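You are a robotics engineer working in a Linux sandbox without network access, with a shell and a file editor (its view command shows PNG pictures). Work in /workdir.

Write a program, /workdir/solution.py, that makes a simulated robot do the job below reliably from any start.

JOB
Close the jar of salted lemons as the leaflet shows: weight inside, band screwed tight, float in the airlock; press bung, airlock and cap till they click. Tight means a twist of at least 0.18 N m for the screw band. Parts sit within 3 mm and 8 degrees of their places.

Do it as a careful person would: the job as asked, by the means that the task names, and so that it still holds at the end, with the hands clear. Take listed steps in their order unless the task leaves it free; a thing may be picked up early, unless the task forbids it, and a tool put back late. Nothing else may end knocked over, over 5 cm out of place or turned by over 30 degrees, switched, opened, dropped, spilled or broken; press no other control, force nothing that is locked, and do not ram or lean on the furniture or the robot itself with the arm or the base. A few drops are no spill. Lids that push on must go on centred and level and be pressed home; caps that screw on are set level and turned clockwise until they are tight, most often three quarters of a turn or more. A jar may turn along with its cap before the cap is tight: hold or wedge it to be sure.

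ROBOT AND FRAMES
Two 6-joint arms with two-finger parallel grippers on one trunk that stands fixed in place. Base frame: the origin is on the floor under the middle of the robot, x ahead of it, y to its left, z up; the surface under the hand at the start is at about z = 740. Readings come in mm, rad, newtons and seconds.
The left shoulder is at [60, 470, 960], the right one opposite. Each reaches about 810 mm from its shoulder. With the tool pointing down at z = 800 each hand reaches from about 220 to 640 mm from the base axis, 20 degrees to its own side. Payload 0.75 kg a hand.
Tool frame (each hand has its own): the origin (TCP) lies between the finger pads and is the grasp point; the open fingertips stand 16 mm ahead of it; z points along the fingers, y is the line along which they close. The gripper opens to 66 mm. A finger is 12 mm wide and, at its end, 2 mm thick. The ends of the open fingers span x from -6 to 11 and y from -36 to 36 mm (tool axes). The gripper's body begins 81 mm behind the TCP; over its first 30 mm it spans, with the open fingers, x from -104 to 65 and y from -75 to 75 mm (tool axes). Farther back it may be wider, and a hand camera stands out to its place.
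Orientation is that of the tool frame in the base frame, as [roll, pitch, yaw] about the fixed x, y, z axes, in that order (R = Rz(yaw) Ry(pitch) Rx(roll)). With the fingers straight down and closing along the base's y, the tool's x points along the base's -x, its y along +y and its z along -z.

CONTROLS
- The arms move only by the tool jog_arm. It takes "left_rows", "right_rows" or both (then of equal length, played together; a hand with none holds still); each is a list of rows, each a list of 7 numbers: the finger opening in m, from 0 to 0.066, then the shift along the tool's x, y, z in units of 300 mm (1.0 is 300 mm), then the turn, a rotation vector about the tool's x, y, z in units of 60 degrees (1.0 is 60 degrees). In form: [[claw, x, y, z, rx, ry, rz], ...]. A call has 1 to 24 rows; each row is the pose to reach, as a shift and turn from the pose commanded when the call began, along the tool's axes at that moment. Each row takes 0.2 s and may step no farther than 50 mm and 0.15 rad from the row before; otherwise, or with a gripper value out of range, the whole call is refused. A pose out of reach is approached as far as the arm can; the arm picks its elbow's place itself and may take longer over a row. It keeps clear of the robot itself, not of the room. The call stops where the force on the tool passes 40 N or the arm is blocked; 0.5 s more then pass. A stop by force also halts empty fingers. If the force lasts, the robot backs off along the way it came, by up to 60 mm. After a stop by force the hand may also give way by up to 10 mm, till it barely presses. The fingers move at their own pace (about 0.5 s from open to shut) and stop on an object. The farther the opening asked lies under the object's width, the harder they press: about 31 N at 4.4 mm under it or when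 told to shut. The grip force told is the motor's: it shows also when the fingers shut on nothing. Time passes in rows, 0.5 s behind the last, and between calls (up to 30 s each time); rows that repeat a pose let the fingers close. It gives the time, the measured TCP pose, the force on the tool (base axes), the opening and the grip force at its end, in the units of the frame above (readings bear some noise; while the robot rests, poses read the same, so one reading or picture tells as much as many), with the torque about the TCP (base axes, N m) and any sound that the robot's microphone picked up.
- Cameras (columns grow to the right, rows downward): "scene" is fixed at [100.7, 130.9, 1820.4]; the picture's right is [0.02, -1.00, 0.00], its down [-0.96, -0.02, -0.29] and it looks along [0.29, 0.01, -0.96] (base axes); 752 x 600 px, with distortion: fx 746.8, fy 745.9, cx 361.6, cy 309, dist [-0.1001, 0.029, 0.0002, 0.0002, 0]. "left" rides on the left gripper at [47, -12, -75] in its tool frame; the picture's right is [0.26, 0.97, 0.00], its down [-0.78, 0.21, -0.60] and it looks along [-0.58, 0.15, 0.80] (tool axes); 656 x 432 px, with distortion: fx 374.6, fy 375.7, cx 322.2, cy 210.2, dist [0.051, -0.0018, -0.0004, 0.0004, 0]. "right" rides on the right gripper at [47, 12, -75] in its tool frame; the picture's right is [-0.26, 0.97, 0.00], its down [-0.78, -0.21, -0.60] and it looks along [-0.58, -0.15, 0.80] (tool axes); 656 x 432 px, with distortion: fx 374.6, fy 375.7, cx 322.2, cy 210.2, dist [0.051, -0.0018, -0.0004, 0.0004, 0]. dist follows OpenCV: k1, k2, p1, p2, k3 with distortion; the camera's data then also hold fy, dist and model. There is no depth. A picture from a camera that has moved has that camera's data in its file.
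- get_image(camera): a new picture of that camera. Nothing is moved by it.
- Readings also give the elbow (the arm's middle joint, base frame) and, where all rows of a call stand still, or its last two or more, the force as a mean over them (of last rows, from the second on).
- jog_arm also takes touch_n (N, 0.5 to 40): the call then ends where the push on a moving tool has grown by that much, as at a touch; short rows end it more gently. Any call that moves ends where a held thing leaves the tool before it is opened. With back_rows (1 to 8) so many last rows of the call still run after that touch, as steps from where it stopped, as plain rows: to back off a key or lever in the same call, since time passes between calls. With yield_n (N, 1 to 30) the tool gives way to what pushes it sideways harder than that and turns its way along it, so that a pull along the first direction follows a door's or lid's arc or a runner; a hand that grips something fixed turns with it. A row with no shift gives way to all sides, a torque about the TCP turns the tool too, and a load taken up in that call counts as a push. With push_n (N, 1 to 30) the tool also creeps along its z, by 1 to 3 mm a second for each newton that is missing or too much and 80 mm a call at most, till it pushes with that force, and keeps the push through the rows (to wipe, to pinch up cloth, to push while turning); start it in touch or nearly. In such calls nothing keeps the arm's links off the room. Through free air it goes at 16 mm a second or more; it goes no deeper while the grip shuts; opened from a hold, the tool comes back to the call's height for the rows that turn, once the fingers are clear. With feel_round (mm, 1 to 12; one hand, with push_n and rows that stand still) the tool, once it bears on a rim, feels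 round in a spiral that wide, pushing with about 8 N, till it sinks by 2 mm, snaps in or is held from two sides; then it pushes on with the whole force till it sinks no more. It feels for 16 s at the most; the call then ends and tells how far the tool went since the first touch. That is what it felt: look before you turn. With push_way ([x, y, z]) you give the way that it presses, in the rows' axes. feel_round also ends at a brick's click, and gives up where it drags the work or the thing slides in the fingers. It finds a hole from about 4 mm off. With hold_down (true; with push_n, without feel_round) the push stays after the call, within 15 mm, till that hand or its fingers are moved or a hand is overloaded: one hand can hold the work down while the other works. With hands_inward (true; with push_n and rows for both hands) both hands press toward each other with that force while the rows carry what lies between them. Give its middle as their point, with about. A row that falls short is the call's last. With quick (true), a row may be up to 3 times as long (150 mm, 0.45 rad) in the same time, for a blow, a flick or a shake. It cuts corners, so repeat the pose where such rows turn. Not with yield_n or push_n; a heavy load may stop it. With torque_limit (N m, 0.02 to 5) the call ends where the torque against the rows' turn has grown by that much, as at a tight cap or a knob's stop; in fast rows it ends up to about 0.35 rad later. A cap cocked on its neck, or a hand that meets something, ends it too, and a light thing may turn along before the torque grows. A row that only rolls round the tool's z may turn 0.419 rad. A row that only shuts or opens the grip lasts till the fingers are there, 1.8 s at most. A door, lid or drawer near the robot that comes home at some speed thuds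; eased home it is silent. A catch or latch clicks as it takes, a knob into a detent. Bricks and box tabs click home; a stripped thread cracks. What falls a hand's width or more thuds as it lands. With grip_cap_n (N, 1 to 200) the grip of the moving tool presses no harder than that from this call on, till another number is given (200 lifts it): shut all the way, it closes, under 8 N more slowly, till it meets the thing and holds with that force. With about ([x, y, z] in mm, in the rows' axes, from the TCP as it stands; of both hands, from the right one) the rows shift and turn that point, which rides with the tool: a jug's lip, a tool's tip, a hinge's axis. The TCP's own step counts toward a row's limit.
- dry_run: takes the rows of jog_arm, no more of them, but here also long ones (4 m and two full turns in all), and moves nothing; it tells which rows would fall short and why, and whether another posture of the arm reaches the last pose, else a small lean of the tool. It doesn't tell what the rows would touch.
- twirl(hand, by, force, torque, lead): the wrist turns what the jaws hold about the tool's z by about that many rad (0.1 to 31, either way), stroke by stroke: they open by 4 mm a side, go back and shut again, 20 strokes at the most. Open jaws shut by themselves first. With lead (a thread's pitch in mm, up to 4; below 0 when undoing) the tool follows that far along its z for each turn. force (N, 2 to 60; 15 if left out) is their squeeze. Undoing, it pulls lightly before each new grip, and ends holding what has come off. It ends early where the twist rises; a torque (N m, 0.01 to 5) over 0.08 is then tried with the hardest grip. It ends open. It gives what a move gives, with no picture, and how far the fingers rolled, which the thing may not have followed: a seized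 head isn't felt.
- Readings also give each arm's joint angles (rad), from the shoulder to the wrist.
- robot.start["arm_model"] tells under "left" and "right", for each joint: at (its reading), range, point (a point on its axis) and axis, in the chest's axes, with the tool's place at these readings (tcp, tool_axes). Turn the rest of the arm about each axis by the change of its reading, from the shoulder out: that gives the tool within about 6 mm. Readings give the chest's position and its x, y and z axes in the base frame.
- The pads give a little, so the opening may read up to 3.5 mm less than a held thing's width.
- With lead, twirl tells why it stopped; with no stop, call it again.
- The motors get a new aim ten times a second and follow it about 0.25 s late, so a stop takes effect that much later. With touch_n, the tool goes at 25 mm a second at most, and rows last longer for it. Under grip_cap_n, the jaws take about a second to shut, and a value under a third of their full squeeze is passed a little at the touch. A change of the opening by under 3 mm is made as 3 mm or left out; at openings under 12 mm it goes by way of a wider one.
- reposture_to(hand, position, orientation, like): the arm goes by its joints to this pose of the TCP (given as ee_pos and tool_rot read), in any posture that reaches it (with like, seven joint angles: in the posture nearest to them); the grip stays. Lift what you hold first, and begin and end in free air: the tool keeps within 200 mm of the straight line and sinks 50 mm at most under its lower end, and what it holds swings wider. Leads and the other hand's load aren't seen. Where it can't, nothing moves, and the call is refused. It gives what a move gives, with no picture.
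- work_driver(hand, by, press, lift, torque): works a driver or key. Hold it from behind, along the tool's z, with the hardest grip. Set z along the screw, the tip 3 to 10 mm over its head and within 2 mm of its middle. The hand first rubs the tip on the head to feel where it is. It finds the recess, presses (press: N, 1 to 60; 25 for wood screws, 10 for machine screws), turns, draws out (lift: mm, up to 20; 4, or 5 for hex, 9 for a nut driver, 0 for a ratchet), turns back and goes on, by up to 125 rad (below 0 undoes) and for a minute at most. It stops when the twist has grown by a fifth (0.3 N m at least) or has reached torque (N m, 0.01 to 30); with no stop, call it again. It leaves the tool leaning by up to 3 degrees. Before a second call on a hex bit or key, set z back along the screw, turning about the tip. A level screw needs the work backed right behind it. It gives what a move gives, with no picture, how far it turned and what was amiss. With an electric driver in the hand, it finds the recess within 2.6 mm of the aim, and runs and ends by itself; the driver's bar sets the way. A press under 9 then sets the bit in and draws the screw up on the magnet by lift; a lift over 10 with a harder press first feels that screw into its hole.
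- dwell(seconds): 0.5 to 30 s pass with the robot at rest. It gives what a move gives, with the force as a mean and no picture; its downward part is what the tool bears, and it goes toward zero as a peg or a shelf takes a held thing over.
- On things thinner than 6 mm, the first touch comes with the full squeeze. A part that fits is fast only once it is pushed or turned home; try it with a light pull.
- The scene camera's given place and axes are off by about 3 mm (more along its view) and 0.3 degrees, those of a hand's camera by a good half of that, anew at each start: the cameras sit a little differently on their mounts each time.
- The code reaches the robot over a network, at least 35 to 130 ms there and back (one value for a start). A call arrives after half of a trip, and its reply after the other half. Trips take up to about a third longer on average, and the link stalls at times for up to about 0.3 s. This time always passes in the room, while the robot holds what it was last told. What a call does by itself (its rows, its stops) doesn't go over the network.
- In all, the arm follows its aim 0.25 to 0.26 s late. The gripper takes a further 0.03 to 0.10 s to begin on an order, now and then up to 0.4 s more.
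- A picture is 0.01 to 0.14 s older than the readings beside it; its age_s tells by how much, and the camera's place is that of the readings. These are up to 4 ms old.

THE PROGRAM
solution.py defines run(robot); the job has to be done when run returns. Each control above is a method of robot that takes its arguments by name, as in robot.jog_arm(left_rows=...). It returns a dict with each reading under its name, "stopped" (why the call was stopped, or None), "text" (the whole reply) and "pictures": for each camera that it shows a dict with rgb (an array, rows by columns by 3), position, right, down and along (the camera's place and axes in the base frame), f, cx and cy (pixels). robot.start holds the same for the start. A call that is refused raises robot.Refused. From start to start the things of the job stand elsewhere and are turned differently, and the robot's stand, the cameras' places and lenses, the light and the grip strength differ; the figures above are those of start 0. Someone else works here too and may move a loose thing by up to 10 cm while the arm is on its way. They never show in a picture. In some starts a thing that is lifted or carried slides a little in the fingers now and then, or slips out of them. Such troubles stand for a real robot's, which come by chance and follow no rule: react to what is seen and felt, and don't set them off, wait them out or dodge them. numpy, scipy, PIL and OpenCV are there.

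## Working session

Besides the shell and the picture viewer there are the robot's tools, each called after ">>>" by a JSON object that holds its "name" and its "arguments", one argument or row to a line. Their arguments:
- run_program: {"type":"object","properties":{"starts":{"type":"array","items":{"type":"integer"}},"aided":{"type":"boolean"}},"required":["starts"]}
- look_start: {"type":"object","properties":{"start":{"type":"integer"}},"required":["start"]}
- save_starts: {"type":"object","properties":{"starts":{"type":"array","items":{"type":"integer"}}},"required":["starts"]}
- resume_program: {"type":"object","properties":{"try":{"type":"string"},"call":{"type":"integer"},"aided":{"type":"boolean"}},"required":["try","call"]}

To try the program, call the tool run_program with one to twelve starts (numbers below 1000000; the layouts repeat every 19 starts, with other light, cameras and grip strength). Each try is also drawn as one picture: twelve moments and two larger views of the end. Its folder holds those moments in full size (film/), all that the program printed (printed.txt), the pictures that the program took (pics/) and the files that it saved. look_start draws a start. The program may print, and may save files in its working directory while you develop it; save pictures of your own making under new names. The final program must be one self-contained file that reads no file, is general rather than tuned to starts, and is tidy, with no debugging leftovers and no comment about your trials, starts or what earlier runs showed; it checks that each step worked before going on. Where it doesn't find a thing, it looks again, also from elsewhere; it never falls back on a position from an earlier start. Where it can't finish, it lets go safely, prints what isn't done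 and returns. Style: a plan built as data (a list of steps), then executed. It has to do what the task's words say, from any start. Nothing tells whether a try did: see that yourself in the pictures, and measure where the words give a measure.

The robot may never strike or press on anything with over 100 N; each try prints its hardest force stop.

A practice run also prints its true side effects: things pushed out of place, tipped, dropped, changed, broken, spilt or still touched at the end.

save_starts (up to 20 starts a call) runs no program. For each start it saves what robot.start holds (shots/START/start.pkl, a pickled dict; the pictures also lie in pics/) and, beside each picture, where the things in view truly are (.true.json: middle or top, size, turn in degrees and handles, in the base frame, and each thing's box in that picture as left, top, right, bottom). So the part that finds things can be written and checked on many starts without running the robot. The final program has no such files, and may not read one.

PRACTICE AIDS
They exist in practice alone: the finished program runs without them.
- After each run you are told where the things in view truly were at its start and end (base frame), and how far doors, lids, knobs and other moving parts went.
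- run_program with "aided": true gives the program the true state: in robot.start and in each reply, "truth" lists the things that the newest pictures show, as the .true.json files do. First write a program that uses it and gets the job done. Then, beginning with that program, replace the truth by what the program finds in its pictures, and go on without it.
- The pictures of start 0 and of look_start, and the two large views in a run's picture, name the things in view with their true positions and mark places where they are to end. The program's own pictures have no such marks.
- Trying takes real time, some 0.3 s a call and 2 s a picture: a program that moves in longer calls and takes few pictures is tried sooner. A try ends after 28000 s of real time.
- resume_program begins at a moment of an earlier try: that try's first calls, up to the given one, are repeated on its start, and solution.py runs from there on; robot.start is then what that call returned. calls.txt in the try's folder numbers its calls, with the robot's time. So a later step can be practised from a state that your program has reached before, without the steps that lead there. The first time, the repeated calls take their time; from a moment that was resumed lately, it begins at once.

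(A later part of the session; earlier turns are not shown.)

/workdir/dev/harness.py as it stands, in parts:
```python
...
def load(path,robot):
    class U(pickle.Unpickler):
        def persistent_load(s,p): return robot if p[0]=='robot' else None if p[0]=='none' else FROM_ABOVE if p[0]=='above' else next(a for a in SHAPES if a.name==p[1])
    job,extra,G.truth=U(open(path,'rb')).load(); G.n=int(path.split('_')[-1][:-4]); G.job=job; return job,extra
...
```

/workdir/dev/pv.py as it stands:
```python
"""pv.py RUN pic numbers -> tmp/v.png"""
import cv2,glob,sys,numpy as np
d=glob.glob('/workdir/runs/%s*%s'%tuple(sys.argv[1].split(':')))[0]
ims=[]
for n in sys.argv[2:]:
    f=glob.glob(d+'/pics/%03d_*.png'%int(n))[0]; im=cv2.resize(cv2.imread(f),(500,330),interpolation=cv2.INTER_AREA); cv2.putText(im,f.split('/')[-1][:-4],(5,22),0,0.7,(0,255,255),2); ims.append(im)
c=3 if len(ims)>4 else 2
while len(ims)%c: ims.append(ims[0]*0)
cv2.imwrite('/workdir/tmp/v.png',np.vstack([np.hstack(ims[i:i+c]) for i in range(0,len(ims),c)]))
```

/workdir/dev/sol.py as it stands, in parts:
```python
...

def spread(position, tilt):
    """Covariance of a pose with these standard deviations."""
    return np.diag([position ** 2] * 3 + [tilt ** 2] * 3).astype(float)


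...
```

View /workdir/tmp/v.png

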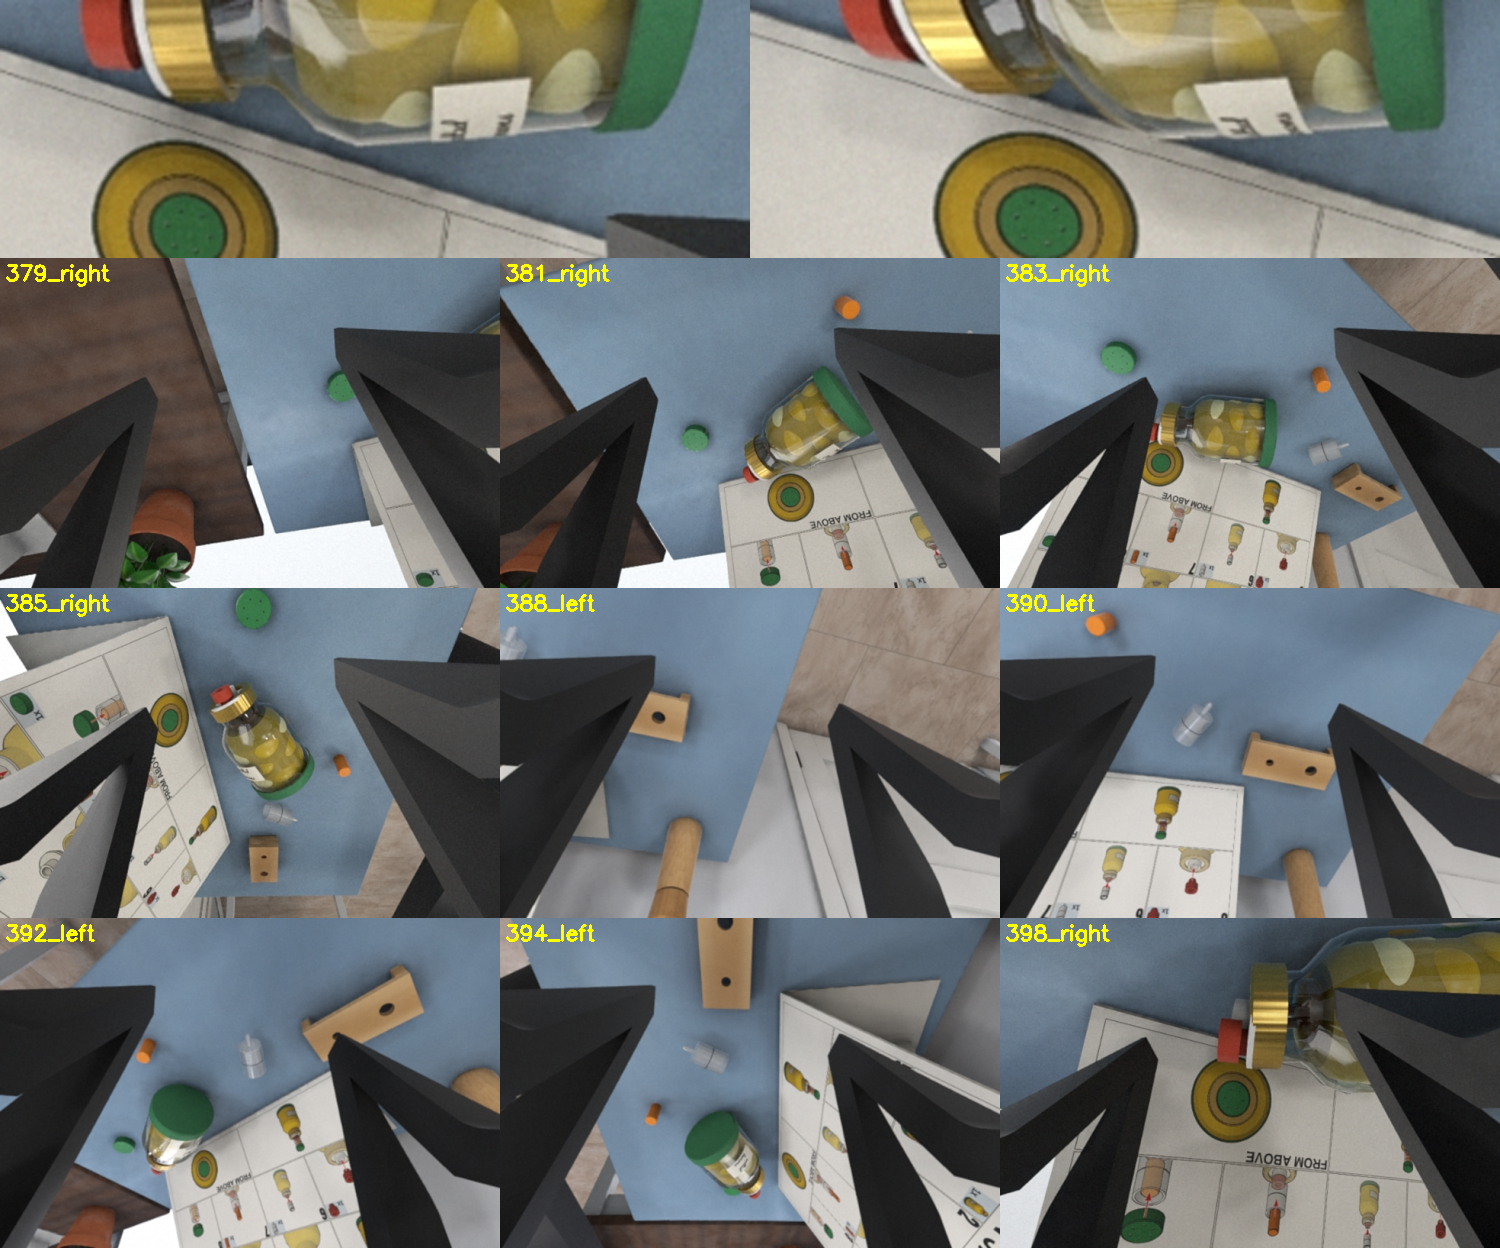

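```bash
cd /workdir && awk 'NR>=365 && NR<=450 {printf "%s:%s:%s ", $1,$2,substr($4,1,3)}' runs/073_start108/calls.txt; echo; ls runs/073_start108/pics/*.png | sed 's/.*\///;s/.png//' | sort -n | tr '\n' ' ' | cut -c500-1400; echo; grep -c get_image runs/073_start108/calls.txt
```

```text
365:449.3:jog 366:452.4:rep 367:453.8:rep 368:454.9:jog 369:455.0:get 370:456.4:jog 371:456.5:get 372:457.9:jog 373:458.9:jog 374:460.1:jog 375:461.5:jog 376:463.2:jog 377:463.3:get 378:465.2:jog 379:466.5:rep 380:468.9:rep 381:469.9:jog 382:469.9:get 383:471.0:jog 384:471.3:get 385:472.3:rep 386:473.5:jog 387:474.7:jog 388:474.7:get 389:475.9:jog 390:477.1:jog 391:477.2:get 392:478.6:jog 393:479.5:jog 394:480.5:jog 395:481.9:jog 396:483.4:jog 397:489.4:jog 398:490.3:rep 399:490.3:get 400:493.9:rep 401:493.9:get 402:496.7:rep 403:496.8:get 404:500.3:rep 405:501.2:rep 406:502.4:jog 407:502.5:get 408:503.7:jog 409:503.7:get 410:504.9:jog 411:506.6:jog 412:507.8:jog 413:509.6:jog 414:510.9:jog 415:513.5:jog 416:515.2:jog 417:516.0:rep 418:516.8:rep 419:517.6:rep 420:518.8:jog 421:518.8:get 422:520.0:jog 423:520.1:get 424:521.3:jog 425:523.0:jog 426:524.0:jog 427:525.6:jog 428:527.0:jog 429:529.5:jog 430:531.2:jog 431:532.1:rep 432:532.9:rep 433:534.1:jog 434:534.1:get 435:535.3:jog 436:535.3:get 437:536.5:jog 438:538.3:jog 439:539.2:jog 440:540.8:jog 441:542.2:jog 442:544.8:jog 443:546.4:jog 444:547.2:rep 445:548.0:rep 446:549.2:jog 447:549.3:get 448:550.4:jog 449:550.5:get 450:551.7:jog 
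8_right 341_right 360_right 365_right 367_right 374_right 379_right 381_right 385_right 388_right 404_right 411_right 413_right 419_right 424_right 426_right 430_right 434_right 442_right 444_right 446_right 451_right 453_right 465_right 467_right 479_right 481_right 492_right 494_right 506_right 508_right 519_right 521_right 534_right 536_right 548_right 550_right 562_right 564_right 576_right 578_right 591_right 593_right 604_right 606_right 

93
```

View /workdir/runs/073_start108/film.png

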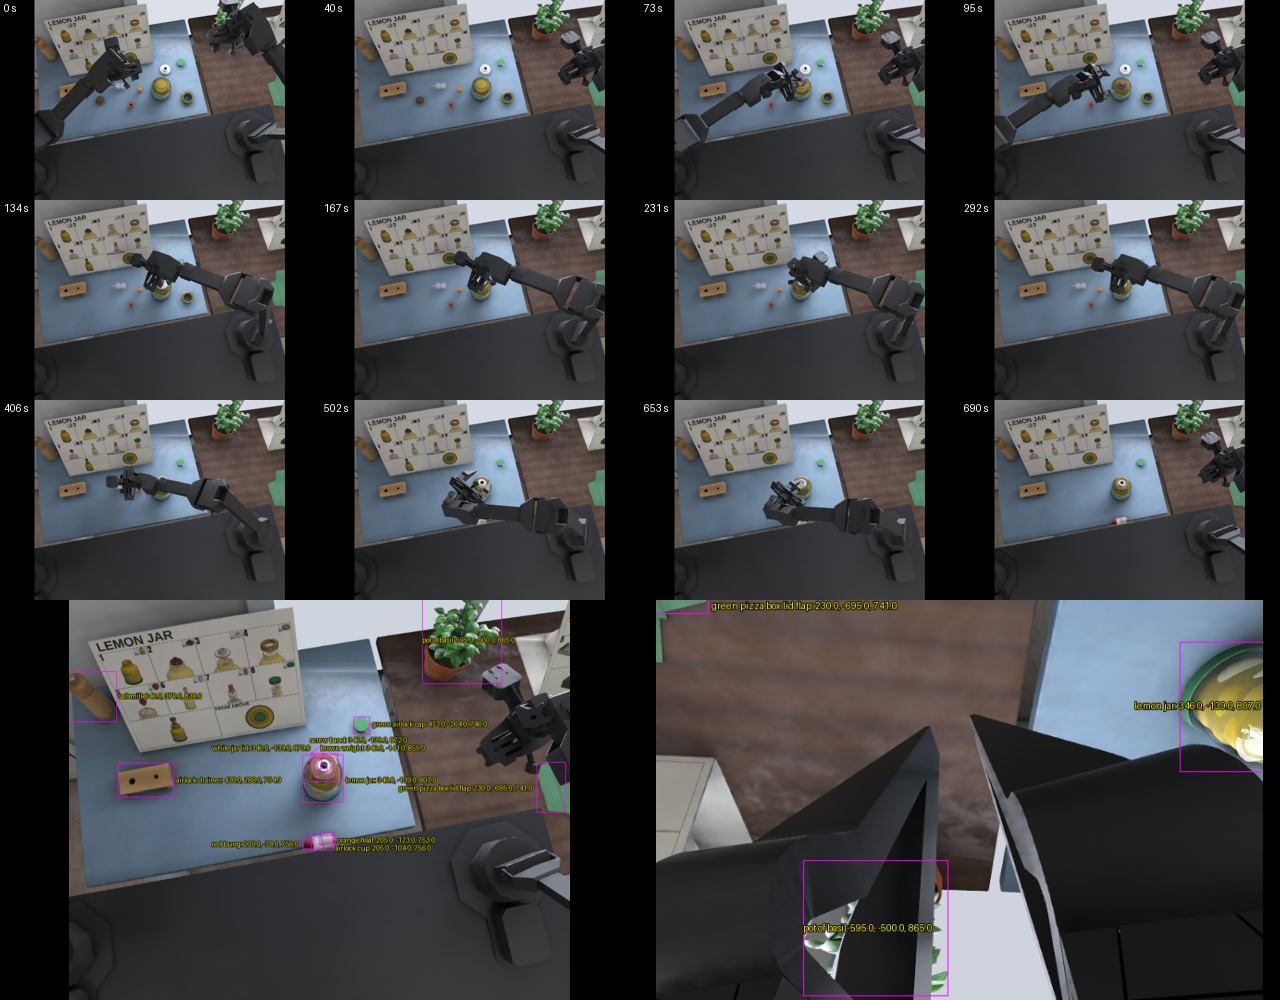

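```bash
cd /workdir && python dev/pv.py 073:108 404 419 424 426 430 434 442 444 446
```

```text
(no output)
```

View /workdir/tmp/v.png

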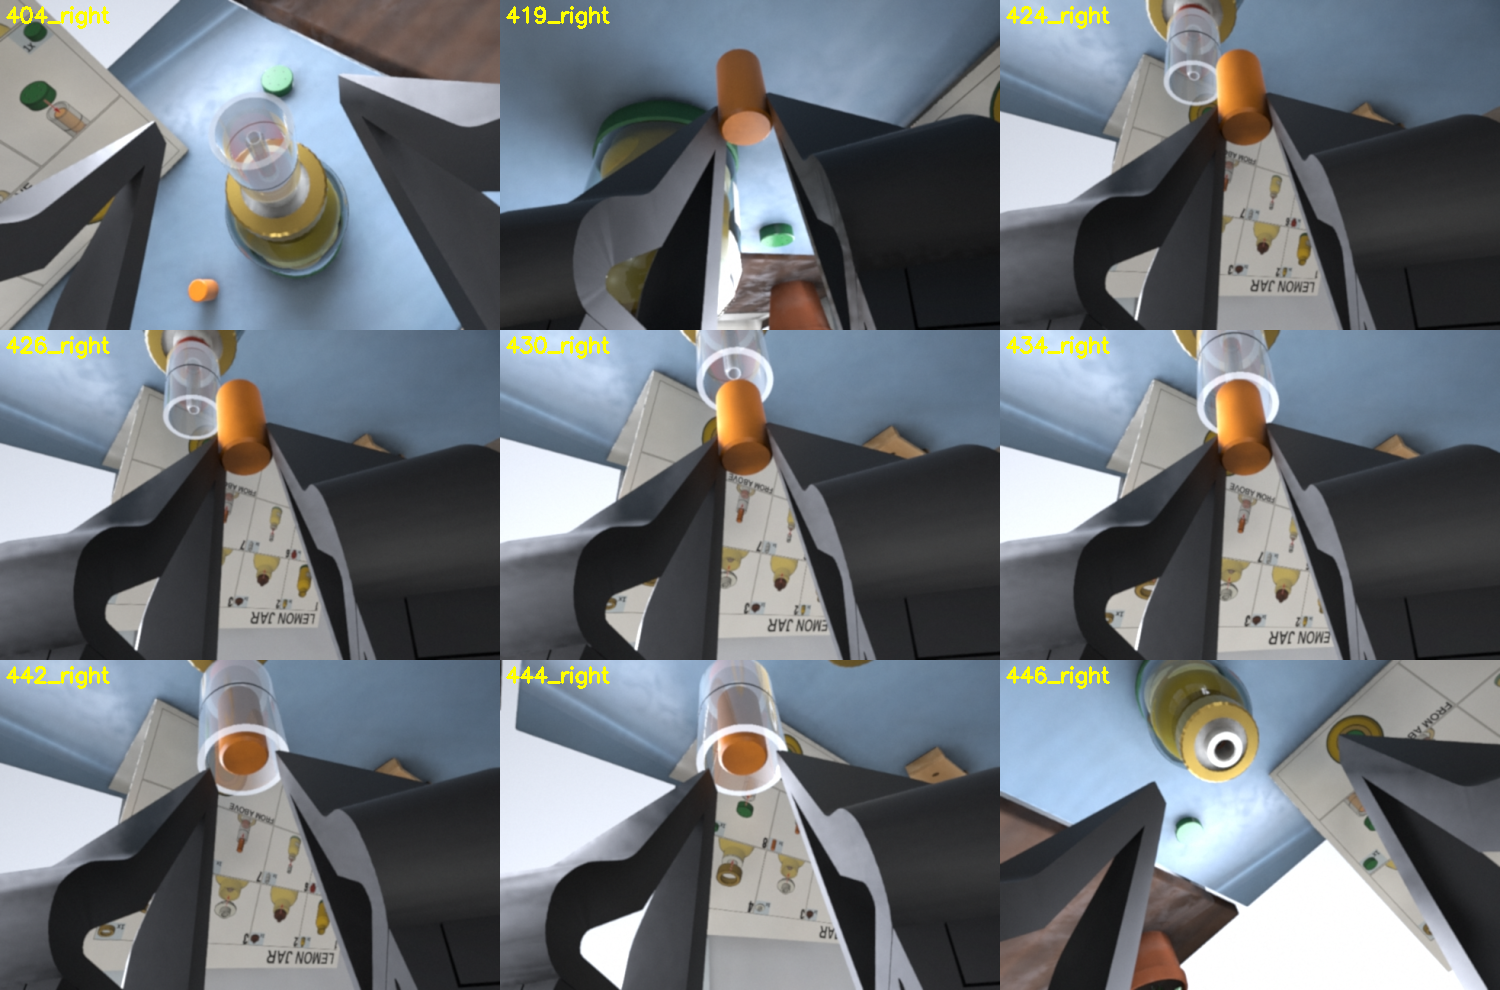

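```bash
cd /workdir && ls runs/073_start104/pics/*.png | sed 's/.*\///;s/.png//' | sort -n | tr '\n' ' ' | cut -c100-700; python - <<'E'
import cv2,glob,json,numpy as np
d='/workdir/runs/073_start104/pics/'
out=[]
def crop(f,p,r=45):
    im=cv2.imread(f); j=json.load(open(f[:-4]+'.json'))
    p=np.array(p,float)-j['position']; c=np.array([p@j['right'],p@j['down'],p@j['along']])
    u=np.array([j['cx']+j['f']*c[0]/c[2],j['cy']+j['f']*c[1]/c[2]]); rr=r*j['f']/c[2]; k=180/rr
    ok=0<c[2]<260 and 0<u[0]<im.shape[1] and 0<u[1]<im.shape[0]
    o=cv2.warpAffine(im,np.array([[k,0,180-k*u[0]],[0,k,180-k*u[1]]]),(360,360),flags=cv2.INTER_CUBIC); cv2.putText(o,f.split('/')[-1][:-4],(3,18),0,.6,(0,255,255),2)
    return o if ok else None
for f in sorted(glob.glob(d+'*t.png')):
    n=int(f.split('/')[-1][:3])
    if 35<n<150:
        o=crop(f,[345,-125,868],55)
        if o is not None: out.append(o)
out=out[:12]
while len(out)%4: out.append(out[0]*0)
cv2.imwrite('/workdir/tmp/v.png',np.vstack([np.hstack(out[i:i+4]) for i in range(0,len(out),4)]))
E
```

```text
right 022_right 029_right 032_right 040_right 045_right 047_right 053_scene 058_right 064_left 066_left 069_left 072_left 075_right 078_right 080_right 083_right 086_right 091_right 096_right 102_right 104_right 107_right 114_right 116_right 120_scene 124_right 128_right 130_right 132_right 135_right 138_left 140_left 143_left 145_left 149_right 154_right 158_right 161_right 163_right 168_right 172_scene 176_right 179_right 182_right 185_right 189_right 193_right 195_right 198_left 200_left 203_left 205_left 209_right 211_right 213_right 219_right 222_scene 226_right 229_right 231_right 235_rig
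```

View /workdir/tmp/v.png

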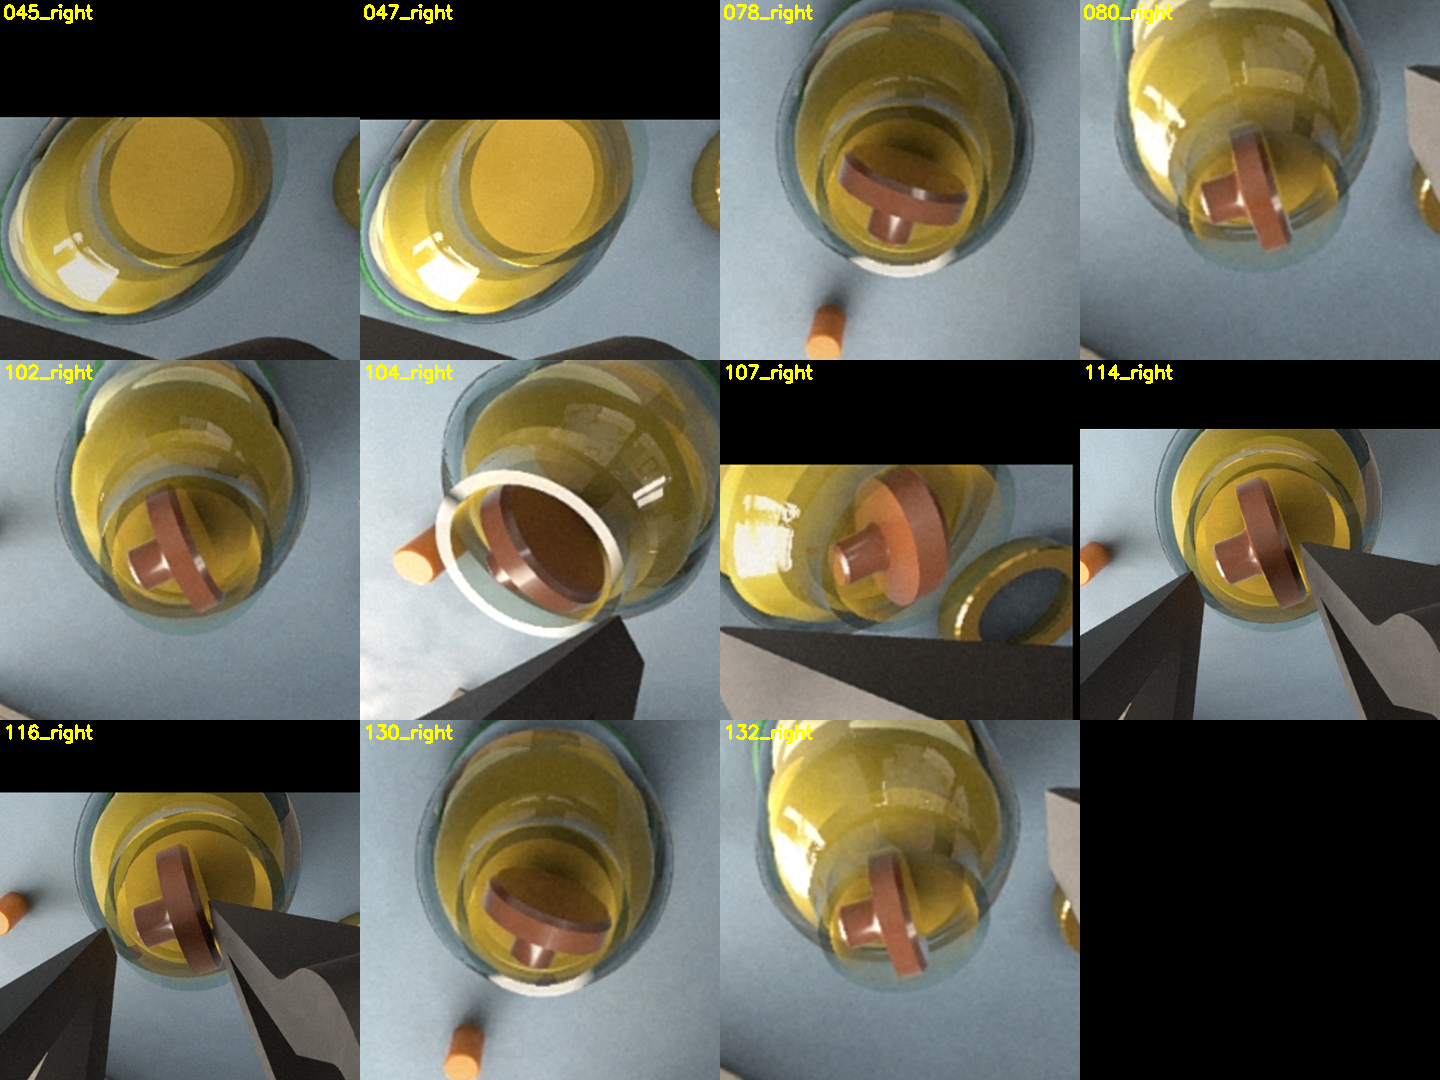

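```bash
cd /workdir && wc -l dev/src/*.py && cat dev/src/83_hands.py
```

```text
   27 dev/src/00_head.py
   78 dev/src/10_geom.py
   77 dev/src/20_arm.py
  132 dev/src/30_parts.py
  251 dev/src/40_vision.py
  145 dev/src/50_world.py
   55 dev/src/55_stock.py
   84 dev/src/60_room.py
  197 dev/src/70_motion.py
   69 dev/src/75_grasp.py
  225 dev/src/80_work.py
  143 dev/src/83_hands.py
  427 dev/src/85_job.py
 1910 total
# ---------------------------------------------------------------- taking parts and setting them down

def rough(width, floor, force=200):
    """The grip that takes up a part that has fallen over."""
    return Grip(width, floor, FROM_ANYWHERE, 0, force, seats=False)


GRIPS = {WEIGHT: [Grip(14, 9.5, FROM_ABOVE, -8), rough(40, -4.5)],
         LID: [Grip(25, 8.5, FROM_ABOVE, -8), rough(51.5, -2.0)],
         BAND: [Grip(58.5, 2.0, FROM_ABOVE, -8), rough(58.5, -1.0)],
         BUNG: [Grip(23, 9.5, FROM_ABOVE, 12, force=6), rough(23, 4.0, 6)],
         CUP: [Grip(32, 22.0, FROM_THE_SIDE), Grip(32, 32.0, FROM_THE_SIDE), Grip(8, -2.2, (115, -115), seats=False)],
         FLOAT: [Grip(18, 22.0, FROM_ABOVE, 12), rough(18, 7.0)],
         CAP: [Grip(38.7, 1.0, FROM_ABOVE, 8), rough(38.7, -4.0)]}


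class Hands(Workplace):
    """Handling of loose parts."""

    def stances(self, shape, pose, grips, rise, left_out=(), hands=SIDE):
        parts = self.world.parts(shape, *left_out)
        found = [best_stance(self.world, self.room, parts, hand, grip, in_fingers(shape, grip, np.radians(lean)),
                             pose, rise) for hand, grip in product(hands, grips) for lean in grip.leans]
        return [stance for stance in found if stance]

    def stances_as_held(self, pose, rise, left_out=()):
        """The stance, if there is one, that brings the load to a pose with the hold that it has."""
        _, held, arm, taken, _ = self.load
        stance = best_stance(self.world, self.room, self.world.parts(*left_out), arm.hand, taken.grip, held, pose, rise)
        return [stance] if stance else []

    def confirm(self, arm, shape, company, fixed):
        """Measures a part from close by, or the company that it's fixed to. Forgets its place if it isn't there."""
        world = self.world
        view, seen = self.inspect(arm, company, 2.0)
        if fixed and seen:
            return
        pose = world.pose(shape).copy()
        sighting = self.measure(view, shape, [spread(2, 0.02), spread(5, 0.13)])
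        if not sighting:
            world.refute(shape)
            raise Setback(f"the {shape.name} isn't where it was")
        world.unsettle([shape], [2, 2, 0, 0.1, 0.1, 0] if abs(pose[5]) < 0.9 else [2, 2, 0, 0, 0, 0])
        world.learn()

    def take_hold(self, shape, stance, company=(), fixed=False):
        """Looks at a part from close by and closes the fingers on it. Returns the load that it makes."""
        arm, world = self.take_turn(stance.hand), self.world

        def goal():
            return grasp(shape, world.pose(shape), stance)

        pose = world.pose(shape)
        rise = pose[2] + shape.depth(np.arccos(np.clip(-pose[5], -1, 1))) + 12 - carry(goal(), FINGERTIP)[2]
        arm.grip(stance.opening)
        self.travel(arm, arm.nearest(raised(goal(), rise + 10), stance.q))
        for height in (rise, rise - 4):
            arm.move(raised(goal(), height))
            self.confirm(arm, shape, company, fixed)
        arm.home_in(raised(goal(), rise - 7), 1.2)
        arm.move(raised(goal(), 4))
        if arm.lower(goal()) > 3:
            raise Setback("the fingers are in touch with something")
        pose = carry_pose(inverse(arm.tool), world.pose(shape)) * [1, 0, 1, 1, 0, 1]
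        arm.grip(0.0, grip_cap_n=stance.grip.force)
        load = Load(shape, np.r_[pose[:3], unit(pose[3:])], arm, stance)
        if not self.holds(load):
            raise Setback(f"the fingers didn't get the {shape.name}")
        return load

    @staticmethod
    def holds(load):
        return 0.6 * load.stance.grip.width - 1 < load.arm.width < load.stance.grip.width + 2

    def pick(self, shape, stance, company=()):
        self.load = self.take_hold(shape, stance, company)
        self.world.remove(shape)
        arm = self.load.arm
        arm.rise(35)
        self.measure_load(self.look(arm.hand))

    def measure_load(self, view):
        """Measures how the load sits in the fingers, where it may have slid or swung."""
        shape, pose, arm, stance, _ = self.load
        if not self.holds(self.load):
            raise Setback(f"the {shape.name} has slipped out")
        to_camera = inverse(view.picture.mount)
        shape = shape.squashed(to_camera[:3, 1], min(1.0, (arm.width + 2) / stance.grip.width))
        both = np.kron(np.eye(2), to_camera[:3, :3])
        sighting = view.picture.recognise(shape, [
            (carry_pose(to_camera, pose), both @ np.diag(np.square([shift, 0.7, shift, tilt, 0.03, tilt])) @ both.T)
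            for shift, tilt in ((1.5, 0.08), (4, 0.2))])
        if sighting:
            self.load = self.load._replace(pose=carry_pose(view.picture.mount, sighting.pose))

    def holding_at(self, stance, pose):
        return holding(self.load.pose, pose, stance.heading)

    def let_go(self, load, rise, spare=8.0):
        arm = load.arm
        arm.move(arm.tool)
        arm.grip(min(OPEN, load.stance.grip.width + spare))
        self.load = None
        arm.rise(rise)

    def free_spots(self, shape):
        """Some places on the table with room round them and within easy reach, the best first."""
        cells = GRID[::5, ::5].reshape(-1, 2)
        room = self.room.distance(np.c_[cells, np.full(len(cells), TABLE + 10)], self.world.parts(shape))
        room = np.minimum(room, self.room.inland[::5, ::5].ravel() - 20) - shape.size
        score = np.where(room > 10, np.minimum(room, 45) - 0.1 * np.linalg.norm(cells - [400, 0], axis=1), -np.inf)
        for _ in range(10):
            if score.max() > -np.inf:
                spot = cells[score.argmax()]
                score[np.linalg.norm(cells - spot, axis=1) < 50] = -np.inf
                yield spot

    def set_down(self, onward=lambda pose: 0.0):
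        """Sets the load on the table, where the cost of taking it onward is low, or else so that it falls upright."""
        shape, arm, best = self.load.shape, self.load.arm, (np.inf,)
        for tilt, spot in product([*shape.rests, 0.5, 0.8, 1.1, 1.3], list(self.free_spots(shape))):
            if best[0] < (4 if tilt in shape.rests else 7 + tilt):
                break
            poses = [shape.resting(*spot, tilt, heading)
                     for heading in np.arange(8 if np.sin(tilt) > 0.1 else 1) * np.pi / 4]
            options = [(stance.cost, stance, pose) for pose in poses for stance in self.stances_as_held(pose, 40)]
            cost, stance, pose = min(options, key=lambda option: option[0], default=(np.inf, None, None))
            if cost < min(best[0], BLOCKED):
                cost += min(onward(pose), BLOCKED + tilt) if tilt in shape.rests else 5 + tilt
                best = min(best, (cost, stance, pose, tilt), key=lambda option: option[0])
        if best[0] == np.inf:
            raise Setback(f"there's no room for the {shape.name}")
        _, stance, pose, tilt = best
        self.travel(arm, arm.nearest(raised(self.holding_at(stance, pose), 30), stance.q))
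        self.measure_load(self.look(arm.hand))
        arm.move(raised(self.holding_at(stance, pose), 6))
        arm.move(self.holding_at(stance, pose), 2)
        self.world.place(shape, carry_pose(arm.tool, self.load.pose), [3, 3, 1, 0.05, 0.05, 0.05])
        self.let_go(self.load, 30)
        if tilt not in shape.rests:
            self.world.remove(shape)
```

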